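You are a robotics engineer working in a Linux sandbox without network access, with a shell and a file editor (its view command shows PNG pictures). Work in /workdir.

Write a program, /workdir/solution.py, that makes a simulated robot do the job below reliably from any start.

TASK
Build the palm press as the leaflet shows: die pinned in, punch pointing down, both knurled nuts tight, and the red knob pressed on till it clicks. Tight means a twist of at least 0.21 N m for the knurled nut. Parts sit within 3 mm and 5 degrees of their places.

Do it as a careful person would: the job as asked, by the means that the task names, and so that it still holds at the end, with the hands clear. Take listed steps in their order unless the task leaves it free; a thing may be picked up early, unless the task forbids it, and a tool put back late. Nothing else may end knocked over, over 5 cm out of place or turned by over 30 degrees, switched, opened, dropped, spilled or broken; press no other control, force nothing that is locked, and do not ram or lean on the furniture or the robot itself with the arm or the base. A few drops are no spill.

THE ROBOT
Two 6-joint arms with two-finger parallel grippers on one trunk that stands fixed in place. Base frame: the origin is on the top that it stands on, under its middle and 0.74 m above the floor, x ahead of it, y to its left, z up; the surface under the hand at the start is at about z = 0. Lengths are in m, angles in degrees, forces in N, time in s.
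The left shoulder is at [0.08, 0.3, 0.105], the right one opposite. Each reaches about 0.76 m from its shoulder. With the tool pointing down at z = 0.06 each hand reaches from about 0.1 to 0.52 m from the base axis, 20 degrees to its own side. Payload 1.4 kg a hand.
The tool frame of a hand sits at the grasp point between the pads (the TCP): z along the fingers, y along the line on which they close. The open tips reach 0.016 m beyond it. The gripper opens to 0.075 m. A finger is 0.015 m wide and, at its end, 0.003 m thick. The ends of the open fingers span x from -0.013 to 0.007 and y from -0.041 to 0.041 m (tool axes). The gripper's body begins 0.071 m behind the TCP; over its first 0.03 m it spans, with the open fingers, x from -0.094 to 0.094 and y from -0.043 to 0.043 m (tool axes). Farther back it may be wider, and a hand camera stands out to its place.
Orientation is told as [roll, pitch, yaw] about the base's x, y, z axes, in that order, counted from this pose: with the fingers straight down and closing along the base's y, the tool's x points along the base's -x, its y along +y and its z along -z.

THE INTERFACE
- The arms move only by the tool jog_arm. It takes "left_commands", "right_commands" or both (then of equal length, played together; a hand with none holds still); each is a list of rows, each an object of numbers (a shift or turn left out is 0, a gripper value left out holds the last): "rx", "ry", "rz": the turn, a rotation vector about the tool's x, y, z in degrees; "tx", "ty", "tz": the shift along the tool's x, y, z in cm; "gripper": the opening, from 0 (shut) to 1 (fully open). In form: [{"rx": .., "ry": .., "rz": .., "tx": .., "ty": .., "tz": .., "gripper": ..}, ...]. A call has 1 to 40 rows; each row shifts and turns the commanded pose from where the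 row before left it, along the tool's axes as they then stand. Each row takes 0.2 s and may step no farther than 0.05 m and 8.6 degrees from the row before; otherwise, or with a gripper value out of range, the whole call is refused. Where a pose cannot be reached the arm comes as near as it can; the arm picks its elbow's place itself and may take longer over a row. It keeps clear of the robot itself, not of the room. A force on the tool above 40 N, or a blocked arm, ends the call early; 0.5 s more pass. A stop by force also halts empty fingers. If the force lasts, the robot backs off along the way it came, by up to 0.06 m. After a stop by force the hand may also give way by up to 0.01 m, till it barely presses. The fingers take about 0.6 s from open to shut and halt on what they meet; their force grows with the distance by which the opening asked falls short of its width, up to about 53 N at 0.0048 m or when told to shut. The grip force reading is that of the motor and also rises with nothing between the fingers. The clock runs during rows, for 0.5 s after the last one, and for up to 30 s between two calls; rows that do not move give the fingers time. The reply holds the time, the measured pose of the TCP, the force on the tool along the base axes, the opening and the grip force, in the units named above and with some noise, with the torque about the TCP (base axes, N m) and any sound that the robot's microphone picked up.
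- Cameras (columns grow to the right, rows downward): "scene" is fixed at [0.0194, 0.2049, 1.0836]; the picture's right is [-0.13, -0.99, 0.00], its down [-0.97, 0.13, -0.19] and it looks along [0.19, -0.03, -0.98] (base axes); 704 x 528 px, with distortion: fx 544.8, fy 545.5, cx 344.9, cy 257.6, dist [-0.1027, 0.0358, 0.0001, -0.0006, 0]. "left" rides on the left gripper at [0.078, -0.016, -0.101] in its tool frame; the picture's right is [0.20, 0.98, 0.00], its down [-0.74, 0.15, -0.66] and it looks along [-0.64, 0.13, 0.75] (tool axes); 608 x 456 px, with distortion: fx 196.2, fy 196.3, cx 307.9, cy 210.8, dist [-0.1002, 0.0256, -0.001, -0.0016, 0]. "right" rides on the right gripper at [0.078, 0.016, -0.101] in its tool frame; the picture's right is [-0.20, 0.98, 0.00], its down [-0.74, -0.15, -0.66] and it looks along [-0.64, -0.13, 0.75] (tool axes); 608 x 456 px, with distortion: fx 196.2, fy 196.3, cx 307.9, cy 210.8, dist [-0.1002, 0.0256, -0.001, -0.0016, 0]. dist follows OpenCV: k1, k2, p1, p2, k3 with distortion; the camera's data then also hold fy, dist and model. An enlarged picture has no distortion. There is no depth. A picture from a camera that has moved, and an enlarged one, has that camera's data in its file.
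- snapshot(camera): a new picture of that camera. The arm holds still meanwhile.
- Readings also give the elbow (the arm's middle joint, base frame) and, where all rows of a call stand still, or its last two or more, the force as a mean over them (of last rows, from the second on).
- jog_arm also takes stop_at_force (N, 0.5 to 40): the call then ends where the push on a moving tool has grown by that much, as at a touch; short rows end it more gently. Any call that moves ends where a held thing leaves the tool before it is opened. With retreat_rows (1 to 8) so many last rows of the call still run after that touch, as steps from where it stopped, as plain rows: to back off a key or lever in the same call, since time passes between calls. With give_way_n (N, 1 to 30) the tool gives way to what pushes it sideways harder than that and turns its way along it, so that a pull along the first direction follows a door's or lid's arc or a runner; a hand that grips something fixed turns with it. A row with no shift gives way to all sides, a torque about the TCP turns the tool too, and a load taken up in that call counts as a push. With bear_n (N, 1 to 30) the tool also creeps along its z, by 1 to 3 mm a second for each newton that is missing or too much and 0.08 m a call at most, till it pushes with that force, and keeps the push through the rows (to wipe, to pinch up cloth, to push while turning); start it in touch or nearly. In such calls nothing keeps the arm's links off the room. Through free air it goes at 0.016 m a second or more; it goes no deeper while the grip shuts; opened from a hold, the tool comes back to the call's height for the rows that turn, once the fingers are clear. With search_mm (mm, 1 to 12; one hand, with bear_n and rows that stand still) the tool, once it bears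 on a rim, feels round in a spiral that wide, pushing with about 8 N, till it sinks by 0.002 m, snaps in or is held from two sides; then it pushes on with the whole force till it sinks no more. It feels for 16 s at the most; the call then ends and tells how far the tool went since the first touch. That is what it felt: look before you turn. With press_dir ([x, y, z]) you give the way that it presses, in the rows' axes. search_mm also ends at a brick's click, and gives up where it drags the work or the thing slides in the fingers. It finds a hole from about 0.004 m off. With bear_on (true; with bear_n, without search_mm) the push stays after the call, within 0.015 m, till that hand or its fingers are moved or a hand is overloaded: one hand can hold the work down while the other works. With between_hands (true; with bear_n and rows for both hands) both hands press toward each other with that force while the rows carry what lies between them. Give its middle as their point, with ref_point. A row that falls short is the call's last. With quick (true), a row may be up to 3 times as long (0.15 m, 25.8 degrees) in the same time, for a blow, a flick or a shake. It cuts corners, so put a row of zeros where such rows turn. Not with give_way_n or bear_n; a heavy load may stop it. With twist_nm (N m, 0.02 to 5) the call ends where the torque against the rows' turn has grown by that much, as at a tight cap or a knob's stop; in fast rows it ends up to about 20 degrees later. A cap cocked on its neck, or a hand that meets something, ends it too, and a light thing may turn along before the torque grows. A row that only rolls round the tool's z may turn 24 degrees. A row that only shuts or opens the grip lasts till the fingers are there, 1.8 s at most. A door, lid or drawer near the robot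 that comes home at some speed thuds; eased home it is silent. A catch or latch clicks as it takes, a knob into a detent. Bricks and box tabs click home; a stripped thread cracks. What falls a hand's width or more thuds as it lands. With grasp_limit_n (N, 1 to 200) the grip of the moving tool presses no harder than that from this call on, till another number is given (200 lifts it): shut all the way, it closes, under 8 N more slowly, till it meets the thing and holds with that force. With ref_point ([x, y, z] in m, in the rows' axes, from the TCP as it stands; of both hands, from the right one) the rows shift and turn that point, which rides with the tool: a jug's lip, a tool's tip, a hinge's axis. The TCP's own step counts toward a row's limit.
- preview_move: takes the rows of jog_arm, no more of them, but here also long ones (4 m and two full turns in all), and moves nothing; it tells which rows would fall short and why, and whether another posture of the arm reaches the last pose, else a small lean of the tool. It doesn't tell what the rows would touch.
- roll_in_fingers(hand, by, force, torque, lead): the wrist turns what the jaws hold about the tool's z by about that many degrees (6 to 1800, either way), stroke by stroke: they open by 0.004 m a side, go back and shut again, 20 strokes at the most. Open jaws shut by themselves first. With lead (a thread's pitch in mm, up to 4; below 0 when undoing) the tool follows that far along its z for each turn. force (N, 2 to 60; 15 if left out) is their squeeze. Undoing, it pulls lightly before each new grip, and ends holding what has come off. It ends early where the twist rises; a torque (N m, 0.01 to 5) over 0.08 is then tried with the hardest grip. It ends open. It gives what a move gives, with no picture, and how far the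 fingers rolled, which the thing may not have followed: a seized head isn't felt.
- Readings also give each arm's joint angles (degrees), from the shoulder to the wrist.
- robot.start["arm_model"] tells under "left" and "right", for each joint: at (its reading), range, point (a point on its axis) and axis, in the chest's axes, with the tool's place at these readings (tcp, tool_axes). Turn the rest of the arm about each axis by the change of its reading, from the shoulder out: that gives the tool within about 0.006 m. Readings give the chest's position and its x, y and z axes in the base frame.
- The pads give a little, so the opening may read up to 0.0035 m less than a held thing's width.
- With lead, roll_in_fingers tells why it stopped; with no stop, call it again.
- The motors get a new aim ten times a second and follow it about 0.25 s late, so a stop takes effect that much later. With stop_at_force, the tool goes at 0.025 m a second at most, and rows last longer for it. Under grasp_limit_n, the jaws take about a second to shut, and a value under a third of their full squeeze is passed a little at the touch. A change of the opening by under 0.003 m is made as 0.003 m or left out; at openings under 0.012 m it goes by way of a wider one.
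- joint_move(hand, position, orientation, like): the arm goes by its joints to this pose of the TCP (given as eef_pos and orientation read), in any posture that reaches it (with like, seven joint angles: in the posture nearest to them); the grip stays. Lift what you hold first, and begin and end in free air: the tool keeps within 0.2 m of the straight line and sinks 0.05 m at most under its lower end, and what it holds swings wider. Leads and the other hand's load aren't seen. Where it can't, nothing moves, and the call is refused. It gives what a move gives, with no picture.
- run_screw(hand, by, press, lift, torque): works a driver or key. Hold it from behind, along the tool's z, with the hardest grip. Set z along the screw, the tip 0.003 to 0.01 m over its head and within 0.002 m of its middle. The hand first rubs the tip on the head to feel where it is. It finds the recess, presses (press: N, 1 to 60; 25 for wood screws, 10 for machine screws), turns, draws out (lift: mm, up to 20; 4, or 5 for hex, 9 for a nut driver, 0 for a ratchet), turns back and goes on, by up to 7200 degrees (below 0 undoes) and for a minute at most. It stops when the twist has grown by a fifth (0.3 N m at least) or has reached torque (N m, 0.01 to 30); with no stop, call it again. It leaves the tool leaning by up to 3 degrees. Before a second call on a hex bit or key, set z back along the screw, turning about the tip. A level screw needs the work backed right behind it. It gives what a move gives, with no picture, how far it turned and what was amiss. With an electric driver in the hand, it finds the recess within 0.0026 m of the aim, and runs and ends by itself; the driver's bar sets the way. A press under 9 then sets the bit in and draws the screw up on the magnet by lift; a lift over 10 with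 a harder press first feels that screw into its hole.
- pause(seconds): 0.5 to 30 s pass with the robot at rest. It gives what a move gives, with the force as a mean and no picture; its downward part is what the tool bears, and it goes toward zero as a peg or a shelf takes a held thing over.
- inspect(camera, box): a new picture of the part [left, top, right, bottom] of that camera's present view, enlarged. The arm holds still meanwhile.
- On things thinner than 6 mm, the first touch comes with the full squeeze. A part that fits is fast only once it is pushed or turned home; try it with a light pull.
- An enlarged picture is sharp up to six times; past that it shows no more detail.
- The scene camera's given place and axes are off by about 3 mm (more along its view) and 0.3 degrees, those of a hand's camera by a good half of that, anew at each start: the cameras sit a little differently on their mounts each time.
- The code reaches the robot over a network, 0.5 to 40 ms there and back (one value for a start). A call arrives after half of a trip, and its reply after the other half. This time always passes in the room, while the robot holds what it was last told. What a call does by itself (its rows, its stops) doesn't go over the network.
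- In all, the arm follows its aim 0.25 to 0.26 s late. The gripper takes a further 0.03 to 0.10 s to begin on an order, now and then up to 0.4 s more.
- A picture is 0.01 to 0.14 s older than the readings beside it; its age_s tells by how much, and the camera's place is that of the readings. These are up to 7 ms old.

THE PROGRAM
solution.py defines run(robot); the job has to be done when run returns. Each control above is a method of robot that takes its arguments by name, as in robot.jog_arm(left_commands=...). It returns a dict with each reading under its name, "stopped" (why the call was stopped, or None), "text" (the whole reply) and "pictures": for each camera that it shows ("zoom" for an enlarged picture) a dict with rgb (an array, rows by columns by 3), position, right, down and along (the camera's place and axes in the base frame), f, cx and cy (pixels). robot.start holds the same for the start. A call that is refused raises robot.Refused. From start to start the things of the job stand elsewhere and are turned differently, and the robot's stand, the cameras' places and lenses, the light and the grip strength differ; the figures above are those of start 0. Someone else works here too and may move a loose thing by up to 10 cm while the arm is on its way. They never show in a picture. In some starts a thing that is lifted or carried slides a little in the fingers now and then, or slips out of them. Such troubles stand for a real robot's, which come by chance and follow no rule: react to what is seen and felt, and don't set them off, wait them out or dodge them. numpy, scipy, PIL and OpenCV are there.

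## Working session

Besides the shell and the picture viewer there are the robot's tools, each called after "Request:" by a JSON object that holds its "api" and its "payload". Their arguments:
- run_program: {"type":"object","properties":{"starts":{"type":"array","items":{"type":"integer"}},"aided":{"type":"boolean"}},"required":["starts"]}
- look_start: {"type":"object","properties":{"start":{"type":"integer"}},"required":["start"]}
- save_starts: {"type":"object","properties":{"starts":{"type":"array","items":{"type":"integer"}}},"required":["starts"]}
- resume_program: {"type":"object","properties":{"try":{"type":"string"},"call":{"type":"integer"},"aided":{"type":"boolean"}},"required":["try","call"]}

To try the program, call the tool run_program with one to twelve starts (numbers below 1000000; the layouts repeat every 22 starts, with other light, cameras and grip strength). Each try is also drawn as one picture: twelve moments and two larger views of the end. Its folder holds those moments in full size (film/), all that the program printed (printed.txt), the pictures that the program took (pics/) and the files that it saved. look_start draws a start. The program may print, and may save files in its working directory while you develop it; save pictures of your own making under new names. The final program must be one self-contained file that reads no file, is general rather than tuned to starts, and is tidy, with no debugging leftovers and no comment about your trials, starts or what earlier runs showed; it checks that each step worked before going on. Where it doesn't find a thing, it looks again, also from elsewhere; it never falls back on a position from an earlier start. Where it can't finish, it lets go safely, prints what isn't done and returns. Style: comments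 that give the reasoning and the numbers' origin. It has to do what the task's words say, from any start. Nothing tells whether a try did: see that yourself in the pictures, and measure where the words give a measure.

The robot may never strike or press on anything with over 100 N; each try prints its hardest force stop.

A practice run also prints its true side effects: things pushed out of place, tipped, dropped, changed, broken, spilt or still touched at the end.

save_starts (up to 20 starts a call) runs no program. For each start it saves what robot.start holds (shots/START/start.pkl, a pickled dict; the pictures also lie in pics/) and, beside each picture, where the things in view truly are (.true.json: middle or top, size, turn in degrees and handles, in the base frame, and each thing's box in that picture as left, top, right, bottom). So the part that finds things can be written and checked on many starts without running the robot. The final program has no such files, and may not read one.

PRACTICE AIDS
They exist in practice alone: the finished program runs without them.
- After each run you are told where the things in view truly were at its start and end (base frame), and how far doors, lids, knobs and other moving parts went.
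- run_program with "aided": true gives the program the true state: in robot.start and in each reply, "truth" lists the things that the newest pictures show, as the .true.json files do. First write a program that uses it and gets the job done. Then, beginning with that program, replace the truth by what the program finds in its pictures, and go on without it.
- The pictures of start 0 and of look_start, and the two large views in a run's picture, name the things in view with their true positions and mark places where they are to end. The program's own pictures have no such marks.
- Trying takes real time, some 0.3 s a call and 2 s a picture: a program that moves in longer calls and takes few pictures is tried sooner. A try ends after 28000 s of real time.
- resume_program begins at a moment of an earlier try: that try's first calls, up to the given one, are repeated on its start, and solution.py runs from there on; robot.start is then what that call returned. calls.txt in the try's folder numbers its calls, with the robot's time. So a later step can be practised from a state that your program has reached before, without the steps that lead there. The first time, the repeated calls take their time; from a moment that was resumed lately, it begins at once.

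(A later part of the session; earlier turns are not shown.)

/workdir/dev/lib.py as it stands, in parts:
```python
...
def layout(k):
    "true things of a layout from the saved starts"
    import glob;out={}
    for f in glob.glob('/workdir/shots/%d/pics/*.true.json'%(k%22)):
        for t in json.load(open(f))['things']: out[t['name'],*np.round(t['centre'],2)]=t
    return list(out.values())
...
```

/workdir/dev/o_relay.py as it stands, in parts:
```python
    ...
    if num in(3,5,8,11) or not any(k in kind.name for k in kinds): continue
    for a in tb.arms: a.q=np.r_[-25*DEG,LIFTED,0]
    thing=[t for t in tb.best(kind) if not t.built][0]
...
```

```bash
cd /workdir/dev; sed -i 's/for a in tb.arms: a.q=np.r_\[-25\*DEG,LIFTED,0\]/for a in tb.arms: a.q=np.r_[-25*DEG,LIFTED,0];a.shunned=[]/' o_relay.py; export OMP_NUM_THREADS=1; (timeout 500 python3 o_relay.py 029_start46 die,collar,spring,spacer 3 > /tmp/r1.txt 2>&1 &  timeout 500 python3 o_relay.py 029_start46 ram,cross,nut,rod,knob 3 > /tmp/r2.txt 2>&1; wait); cat /tmp/r1.txt /tmp/r2.txt
```

```text
die 0 lean 0 [ 0.35 -0.15]  SEAT 0.18 g0 t-10>10 rel0 0s
die 0 lean 0 [ 0.4  -0.32]  SEAT 0.20 g0 t-10>10 rel0 0s
die 0 lean 0 [0.19 0.22]  SEAT 0.54 g0 t10>10 rel0 0s
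die 1 lean 180 [ 0.36 -0.22]  relay 0.042 g1 t-20>54 lean106 drop0; SEAT 0.34 g0 t-29>60 rel0 2s
die 1 lean 180 [ 0.38 -0.15]  relay 0.516 g1 t40>-42 lean98 drop0; SEAT 0.42 g0 t-37>53 rel0 2s
die 1 lean 180 [ 0.41 -0.24]  relay 0.461 g1 t40>-42 lean98 drop0; SEAT 0.35 g0 t-29>60 rel0 2s
die 2 lean 90 [ 0.33 -0.18]  SEAT 0.27 g0 t-29>60 rel0 0s
die 2 lean 90 [0.17 0.23]  relay 0.687 g1 t29>30 lean90 drop0; SEAT 0.37 g0 t40>50 rel0 2s
die 2 lean 90 [ 0.34 -0.22]  SEAT 0.25 g0 t40>50 rel0 0s
die 3 lean 90 [0.31 0.33]  relay 0.359 g2 t40>-42 lean90 drop0; SEAT 0.28 g0 t40>50 rel0 1s
die 3 lean 90 [ 0.29 -0.25]  relay 0.589 g2 t40>-42 lean90 drop0; SEAT 0.42 g0 t47>43 rel0 1s
die 3 lean 90 [ 0.38 -0.26]  relay 0.564 g2 t40>-42 lean90 drop0; SEAT 0.42 g0 t47>43 rel0 2s
die 4 lean 90 [ 0.15 -0.  ]  relay 0.348 g2 t29>-44 lean90 drop0; SEAT 0.38 g0 t40>50 rel0 2s
die 4 lean 90 [ 0.39 -0.34]  relay 0.002 g2 t10>10 lean90 drop0; relay 0.171 g2 t-29>52 lean90 drop0; SEAT 0.42 g0 t47>43 rel0 3s
die 4 lean 90 [ 0.42 -0.17]  relay 0.423 g2 t47>-43 lean90 drop1; SEAT 0.43 g0 t47>43 rel0 2s
die pin 0 lean 0 [ 0.36 -0.33]  SEAT 0.58 g0 t29>30 rel0 1s
die pin 0 lean 0 [0.38 0.16]  SEAT 0.60 g0 t29>30 rel0 1s
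die pin 0 lean 0 [0.23 0.2 ]  SEAT 0.59 g0 t29>30 rel0 1s
die pin 1 lean 180 [0.17 0.32]  relay 0.172 g0 t47>-35 lean98 drop0; SEAT 0.50 g0 t-29>60 rel0 6s
die pin 1 lean 180 [ 0.32 -0.33]  relay 0.461 g0 t40>-34 lean106 drop0; SEAT 0.45 g0 t40>50 rel0 8s
die pin 1 lean 180 [0.19 0.32]  relay 0.477 g0 t40>-34 lean106 drop0; SEAT 0.51 g0 t-29>60 rel0 5s
die pin 2 lean 90 [ 0.29 -0.25]  relay 0.825 g0 t10>23 lean77 drop0; SEAT 0.44 g0 t-29>47 rel0 4s
die pin 2 lean 90 [ 0.16 -0.23]  relay 0.956 g0 t20>7 lean77 drop0; SEAT 0.52 g0 t40>37 rel0 4s
die pin 2 lean 90 [ 0.31 -0.17]  SEAT 0.39 g0 t40>50 rel0 2s
die pin 3 lean 77 [ 0.31 -0.33]  relay 0.266 g0 t-10>-10 lean77 drop1; SEAT 0.44 g0 t29>47 rel0 1s
die pin 3 lean 77 [ 0.34 -0.24]  SEAT 0.26 g0 t40>37 rel0 1s
die pin 3 lean 77 [ 0.16 -0.29]  relay 0.452 g0 t-37>-37 lean77 drop0; SEAT 0.45 g0 t40>37 rel0 4s
collar 0 lean 0 [ 0.39 -0.13]  SEAT 0.80 g0 t29>30 rel35 1s
collar 0 lean 0 [ 0.37 -0.31]  SEAT 0.63 g0 t29>30 rel35 0s
collar 0 lean 0 [ 0.25 -0.11]  SEAT 0.79 g0 t20>20 rel41 2s
collar 1 lean 90 [ 0.26 -0.29]  SEAT 0.57 g0 t-10>80 rel53 2s
collar 1 lean 90 [ 0.32 -0.27]  SEAT 0.56 g0 t-10>80 rel53 2s
collar 1 lean 90 [ 0.28 -0.29]  SEAT 0.55 g0 t-10>80 rel53 3s
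spring 0 lean 0 [0.37 0.2 ]  SEAT 0.88 g0 t20>20 rel17 1s
spring 0 lean 0 [ 0.19 -0.33]  SEAT 0.67 g0 t29>30 rel11 0s
spring 0 lean 0 [ 0.41 -0.11]  SEAT 0.89 g0 t20>20 rel17 0s
spring 1 lean 90 [ 0.38 -0.31]  SEAT 0.62 g0 t0>90 rel40 2s
spring 1 lean 90 [ 0.31 -0.3 ]  SEAT 0.62 g0 t-10>80 rel23 2s
spring 1 lean 90 [ 0.42 -0.35]  SEAT 0.62 g0 t0>90 rel40 2s
spacer 0 lean 0 [0.17 0.1 ]  SEAT 0.92 g0 t20>20 rel5 0s
spacer 0 lean 0 [ 0.37 -0.16]  SEAT 0.88 g0 t29>30 rel5 0s
spacer 0 lean 0 [0.37 0.17]  SEAT 0.93 g0 t10>10 rel5 0s
spacer 1 lean 90 [0.21 0.2 ]  SEAT 0.52 g0 t40>50 rel0 1s
spacer 1 lean 90 [0.16 0.23]  SEAT 0.81 g0 t-20>70 rel0 1s
spacer 1 lean 90 [ 0.19 -0.04]  SEAT 0.26 g0 t29>60 rel5 1s
ram plate 0 lean 0 [0.19 0.33]  SEAT 0.81 g0 t10>10 rel0 0s
ram plate 0 lean 0 [ 0.4  -0.32]  SEAT 0.70 g0 t29>30 rel0 0s
ram plate 0 lean 0 [ 0.38 -0.15]  SEAT 0.71 g0 t29>30 rel0 0s
ram plate 1 lean 90 [0.2  0.35]  relay 0.002 g1 t-20>-20 lean90 drop0; relay 0.002 g1 t10>10 lean90 drop0; relay 0.002 g1 t10>10 lean90 drop0; relay 0.002 g1 t10>10 lean90 drop0; relay 0.002 g1 t10>10 lean90 drop0; 2s
ram plate 1 lean 90 [ 0.34 -0.26]  relay 0.002 g1 t10>10 lean90 drop0; relay 0.002 g1 t10>10 lean90 drop0; relay 0.002 g1 t10>10 lean90 drop0; relay 0.002 g1 t10>10 lean90 drop0; relay 0.002 g1 t10>10 lean90 drop0; 4s
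ram plate 1 lean 90 [0.19 0.33]  relay 0.002 g1 t10>10 lean90 drop0; relay 0.002 g1 t10>10 lean90 drop0; relay 0.002 g1 t10>10 lean90 drop0; relay 0.002 g1 t10>10 lean90 drop0; relay 0.002 g1 t10>10 lean90 drop0; 2s
ram plate 2 lean 14 [0.2  0.34]  relay 0.885 g0 t-10>-24 lean0 drop0; SEAT 0.82 g0 t10>10 rel0 0s
ram plate 2 lean 14 [ 0.39 -0.34]  SEAT 0.74 g0 t10>24 rel0 0s
ram plate 2 lean 14 [ 0.36 -0.17]  SEAT 0.72 g0 t10>24 rel0 0s
crosshead 0 lean 0 [ 0.34 -0.16]  SEAT 0.79 g0 t29>30 rel0 0s
crosshead 0 lean 0 [ 0.4  -0.33]  SEAT 0.71 g0 t29>30 rel0 0s
crosshead 0 lean 0 [ 0.31 -0.17]  SEAT 0.72 g0 t29>30 rel0 0s
crosshead 1 lean 90 [ 0.37 -0.31]  NONE 0s
crosshead 1 lean 90 [0.17 0.3 ]  NONE 0s
crosshead 1 lean 90 [0.17 0.33]  NONE 0s
knurled nut 0 lean 0 [ 0.41 -0.11]  SEAT 0.71 g0 t20>20 rel0 0s
knurled nut 0 lean 0 [ 0.17 -0.23]  SEAT 0.67 g0 t29>30 rel0 0s
knurled nut 0 lean 0 [ 0.28 -0.05]  SEAT 0.56 g0 t10>10 rel0 1s
knurled nut 1 lean 180 [ 0.41 -0.03]  relay 0.393 g0 t40>-34 lean106 drop0; SEAT 0.37 g0 t-20>70 rel0 8s
knurled nut 1 lean 180 [0.41 0.1 ]  relay 0.418 g0 t40>-34 lean106 drop0; SEAT 0.41 g0 t-20>70 rel0 6s
knurled nut 1 lean 180 [ 0.17 -0.31]  relay 0.237 g0 t40>-34 lean106 drop0; SEAT 0.37 g0 t-20>70 rel0 4s
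knurled nut 2 lean 90 [0.19 0.34]  SEAT 0.53 g0 t-29>60 rel0 0s
knurled nut 2 lean 90 [ 0.25 -0.31]  relay 0.691 g0 t29>30 lean90 drop0; SEAT 0.43 g0 t-29>60 rel0 1s
knurled nut 2 lean 90 [ 0.16 -0.3 ]  NONE 0s
knurled nut 3 lean 44 [ 0.37 -0.16]  SEAT 0.51 g0 t20>64 rel0 0s
knurled nut 3 lean 44 [0.37 0.17]  SEAT 0.50 g0 t-10>34 rel0 0s
knurled nut 3 lean 44 [0.21 0.2 ]  SEAT 0.27 g0 t47>3 rel0 0s
push rod 0 lean 0 [0.4  0.01]  SEAT 0.89 g0 t20>20 rel0 0s
push rod 0 lean 0 [ 0.28 -0.32]  SEAT 0.76 g0 t29>30 rel0 0s
push rod 0 lean 0 [0.16 0.23]  SEAT 0.89 g0 t20>20 rel0 0s
push rod 1 lean 90 [0.4  0.12]  SEAT 0.83 g0 t0>90 rel0 0s
push rod 1 lean 90 [ 0.32 -0.08]  SEAT 0.62 g0 t-29>60 rel0 0s
push rod 1 lean 90 [0.18 0.33]  SEAT 0.84 g0 t0>90 rel0 0s
knob 0 lean 0 [ 0.37 -0.1 ]  SEAT 0.90 g0 t20>20 rel0 0s
knob 0 lean 0 [ 0.22 -0.28]  SEAT 0.83 g0 t40>40 rel0 0s
knob 0 lean 0 [ 0.32 -0.08]  SEAT 0.90 g0 t20>20 rel0 0s
knob 1 lean 180 [ 0.26 -0.14]  relay 0.568 g0 t40>-42 lean98 drop0; SEAT 0.74 g0 t0>90 rel0 3s
knob 1 lean 180 [ 0.28 -0.16]  relay 0.604 g0 t40>-42 lean98 drop0; SEAT 0.74 g0 t0>90 rel0 6s
knob 1 lean 180 [ 0.32 -0.15]  relay 0.603 g0 t40>-42 lean98 drop0; SEAT 0.84 g0 t0>90 rel0 6s
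knob 2 lean 90 [ 0.3  -0.07]  SEAT 0.14 g0 t20>70 rel0 0s
knob 2 lean 90 [ 0.41 -0.23]  SEAT 0.62 g0 t-29>60 rel0 0s
knob 2 lean 90 [ 0.16 -0.29]  SEAT 0.71 g0 t-10>80 rel0 0s
knob 3 lean 56 [0.42 0.16]  SEAT 0.42 g0 t10>66 rel0 0s
knob 3 lean 56 [0.16 0.13]  SEAT 0.78 g0 t-10>46 rel0 0s
knob 3 lean 56 [ 0.29 -0.24]  SEAT 0.76 g0 t10>66 rel0 0s
```

```bash
cd /workdir/dev; python3 - <<'E'
from lib import *
for k in range(22):
    L=layout(k)
    print(k,[(t['name'][:5],np.round(t['centre'],3).tolist(),t.get('yaw'),t.get('size')) for t in L if t['name'] in('ram plate',)],[(np.round(t['centre'],2).tolist(),t['yaw']) for t in L if t['name']=='press base'],[(np.round(t['centre'],3).tolist()) for t in L if t['name']=='wooden rest'])
E
grep -h "guess.*ram plate n" ../runs/028_start57/log.txt ../runs/028_start58/log.txt ../runs/028_start54/log.txt | cut -c1-150
```

```text
0 [('ram p', [0.198, 0.298, 0.019], 155.0, [0.15, 0.032, 0.038])] [([0.28, 0.08, 0.07], -90.0)] [[0.405, 0.29, 0.012]]
1 [('ram p', [0.423, -0.001, 0.019], 70.0, [0.15, 0.032, 0.038])] [] [[0.405, 0.19, 0.012]]
2 [('ram p', [0.167, 0.428, 0.019], -147.0, [0.15, 0.032, 0.038])] [([0.28, 0.08, 0.07], -90.0)] [[0.405, 0.29, 0.012]]
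3 [('ram p', [0.547, 0.281, 0.019], 122.0, [0.15, 0.032, 0.038])] [] [[0.405, 0.19, 0.012]]
4 [('ram p', [0.206, 0.207, 0.019], 151.0, [0.15, 0.032, 0.038])] [] []
5 [('ram p', [0.364, 0.308, 0.019], -138.0, [0.15, 0.032, 0.038])] [] [[0.405, 0.19, 0.012]]
6 [('ram p', [0.458, 0.445, 0.019], 132.0, [0.15, 0.032, 0.038])] [([0.28, 0.08, 0.07], -90.0)] [[0.405, 0.29, 0.012]]
7 [('ram p', [0.524, 0.267, 0.019], 92.0, [0.15, 0.032, 0.038])] [] [[0.405, 0.19, 0.012]]
8 [('ram p', [0.198, 0.177, 0.019], -11.0, [0.15, 0.032, 0.038])] [] [[0.405, 0.24, 0.012]]
9 [('ram p', [0.221, 0.384, 0.019], -178.0, [0.15, 0.032, 0.038])] [] [[0.405, 0.24, 0.012]]
10 [('ram p', [0.421, 0.081, 0.023], 107.0, [0.15, 0.032, 0.038])] [] [[0.405, 0.14, 0.012]]
11 [('ram p', [0.197, 0.153, 0.019], 56.0, [0.15, 0.032, 0.038])] [] [[0.405, 0.19, 0.012]]
12 [('ram p', [0.394, -0.05, 0.019], 104.0, [0.15, 0.032, 0.038])] [] [[0.405, 0.09, 0.012]]
13 [('ram p', [0.409, 0.12, 0.016], 72.0, [0.15, 0.032, 0.038])] [] [[0.336, 0.107, 0.012]]
14 [('ram p', [0.354, 0.303, 0.016], 94.0, [0.15, 0.032, 0.038])] [] [[0.405, 0.24, 0.012]]
15 [('ram p', [0.449, 0.338, 0.019], 79.0, [0.15, 0.032, 0.038])] [([0.28, 0.08, 0.07], -90.0)] [[0.405, 0.29, 0.012]]
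16 [('ram p', [0.415, 0.233, 0.019], 56.0, [0.15, 0.032, 0.038])] [([0.28, -0.12, 0.07], -90.0)] []
17 [('ram p', [0.353, 0.181, 0.022], -89.0, [0.15, 0.032, 0.038])] [] [[0.355, 0.24, 0.012]]
18 [('ram p', [0.461, -0.028, 0.019], 105.0, [0.15, 0.032, 0.038])] [([0.28, 0.08, 0.07], -90.0)] [[0.405, 0.29, 0.012]]
19 [('ram p', [0.194, 0.235, 0.019], 92.0, [0.15, 0.032, 0.038])] [([0.28, -0.12, 0.07], -90.0)] [[0.405, 0.09, 0.012]]
20 [('ram p', [0.401, 0.286, 0.019], -81.0, [0.15, 0.032, 0.038])] [] [[0.355, 0.24, 0.012]]
21 [('ram p', [0.268, 0.27, 0.019], 51.0, [0.15, 0.032, 0.038])] [([0.28, 0.08, 0.07], -90.0)] [[0.405, 0.29, 0.012]]
106 guess#103 ram plate n=15 best=[(0.71, 'ram plate'), (0.63, 'ram plate')] at=[ 314.15 -377.93   19.  ]
106 guess#104 ram plate n=60 best=[(0.83, 'ram plate'), (0.72, 'ram plate')] at=[ 305.39 -394.04   16.  ]
121 guess#124 ram plate n=15 best=[(0.63, 'ram plate'), (0.56, 'ram plate')] at=[409.41 110.23  19.  ]
121 guess#125 ram plate n=68 best=[(1.29, 'ram plate'), (1.27, 'ram plate')] at=[414.06 102.72  16.  ]
132 guess#138 ram plate n=60 best=[(0.5, 'ram plate')] at=[ 173.56 -559.26   16.  ]
142 guess#154 ram plate n=60 best=[(0.15, 'ram plate')] at=[  78.85 -420.13   16.  ]
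143 guess#156 ram plate n=60 best=[(0.61, 'ram plate'), (0.51, 'ram plate')] at=[ 184.69 -430.2    16.  ]
151 guess#165 ram plate n=8 best=[(0.65, 'ram plate'), (0.59, 'ram plate'), (0.47, 'knurled nut')] at=[396.92 113.19  19.  ]
151 guess#166 ram plate n=92 best=[(1.21, 'ram plate'), (1.09, 'ram plate'), (0.68, 'spacer')] at=[400.72 124.64  16.  ]
166 guess#187 ram plate n=60 best=[(0.54, 'ram plate'), (0.38, 'ram plate')] at=[589.19  95.97  16.  ]
167 guess#188 ram plate n=4 best=[(0.27, 'ram plate')] at=[410.94 141.74  19.  ]
167 guess#189 ram plate n=77 best=[(1.13, 'ram plate'), (1.12, 'ram plate'), (0.67, 'spacer')] at=[404.97 129.67  16.  ]
178 guess#203 ram plate n=17 best=[(0.73, 'ram plate'), (0.72, 'ram plate'), (0.58, 'knurled nut')] at=[403.08 122.31  19.  ]
178 guess#204 ram plate n=78 best=[(1.51, 'ram plate'), (0.76, 'ram plate')] at=[400.73 132.99  16.  ]
54 guess#31 ram plate n=15 best=[(0.82, 'ram plate'), (0.62, 'ram plate')] at=[532.59 -89.96  19.  ]
54 guess#32 ram plate n=50 best=[(0.9, 'ram plate'), (0.87, 'ram plate')] at=[539.41 -95.55  16.  ]
55 guess#33 ram plate n=15 best=[(0.56, 'ram plate'), (0.48, 'ram plate')] at=[539.25 195.51  19.  ]
55 guess#34 ram plate n=60 best=[(0.59, 'ram plate'), (0.57, 'ram plate')] at=[546.31 199.74  16.  ]
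56 guess#35 ram plate n=17 best=[(0.88, 'ram plate'), (0.68, 'ram plate'), (0.6, 'knurled nut')] at=[353.89 301.21  19.  ]
56 guess#36 ram plate n=74 best=[(1.33, 'ram plate'), (1.3, 'ram plate'), (0.77, 'spacer')] at=[354.56 309.08  16.  ]
73 guess#61 ram plate n=15 best=[(0.72, 'ram plate'), (0.55, 'ram plate')] at=[515.92 207.79  19.  ]
73 guess#62 ram plate n=60 best=[(0.67, 'ram plate'), (0.31, 'ram plate')] at=[521.82 217.47  16.  ]
74 guess#63 ram plate n=17 best=[(0.65, 'ram plate'), (0.57, 'knurled nut'), (0.52, 'ram plate')] at=[355.1  299.34  19.  ]
74 guess#64 ram plate n=107 best=[(1.34, 'ram plate'), (1.34, 'ram plate'), (0.83, 'spacer')] at=[354.63 312.64  16.  ]
77 guess#69 ram plate n=4 best=[(0.54, 'ram plate'), (0.41, 'ram plate')] at=[ 633.79 -133.97   21.56]
78 guess#71 ram plate n=73 best=[(0.78, 'ram plate'), (0.41, 'knurled nut'), (0.34, 'spacer')] at=[494.06 -97.59  16.  ]
97 guess#95 ram plate n=15 best=[(0.65, 'ram plate'), (0.4, 'ram plate')] at=[543.8  208.13  19.  ]
97 guess#96 ram plate n=60 best=[(0.84, 'ram plate'), (0.82, 'ram plate')] at=[550.16 209.3   16.  ]
98 guess#97 ram plate n=15 best=[(0.91, 'ram plate'), (0.64, 'ram plate')] at=[356.33 296.73  19.  ]
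98 guess#98 ram plate n=60 best=[(1.35, 'ram plate'), (1.31, 'ram plate')] at=[355.12 301.49  16.  ]
46 guess#22 ram plate n=9 best=[(0.54, 'ram plate'), (0.49, 'spacer'), (0.47, 'knurled nut')] at=[417.68  45.    19.  ]
46 guess#23 ram plate n=89 best=[(1.24, 'ram plate'), (0.6, 'spacer'), (0.6, 'spacer')] at=[424.96  42.26  16.  ]
76 guess#60 ram plate n=17 best=[(0.82, 'ram plate'), (0.68, 'knurled nut'), (0.63, 'spacer')] at=[413.47  97.52  19.  ]
76 guess#61 ram plate n=113 best=[(1.51, 'ram plate'), (1.5, 'ram plate'), (0.84, 'knurled nut')] at=[414.28  81.8   16.  ]
89 guess#81 ram plate n=16 best=[(0.38, 'ram plate'), (0.33, 'ram plate')] at=[126.56 365.78  19.  ]
89 guess#82 ram plate n=86 best=[(0.33, 'ram plate'), (0.32, 'ram plate')] at=[121.   381.89  16.  ]
```

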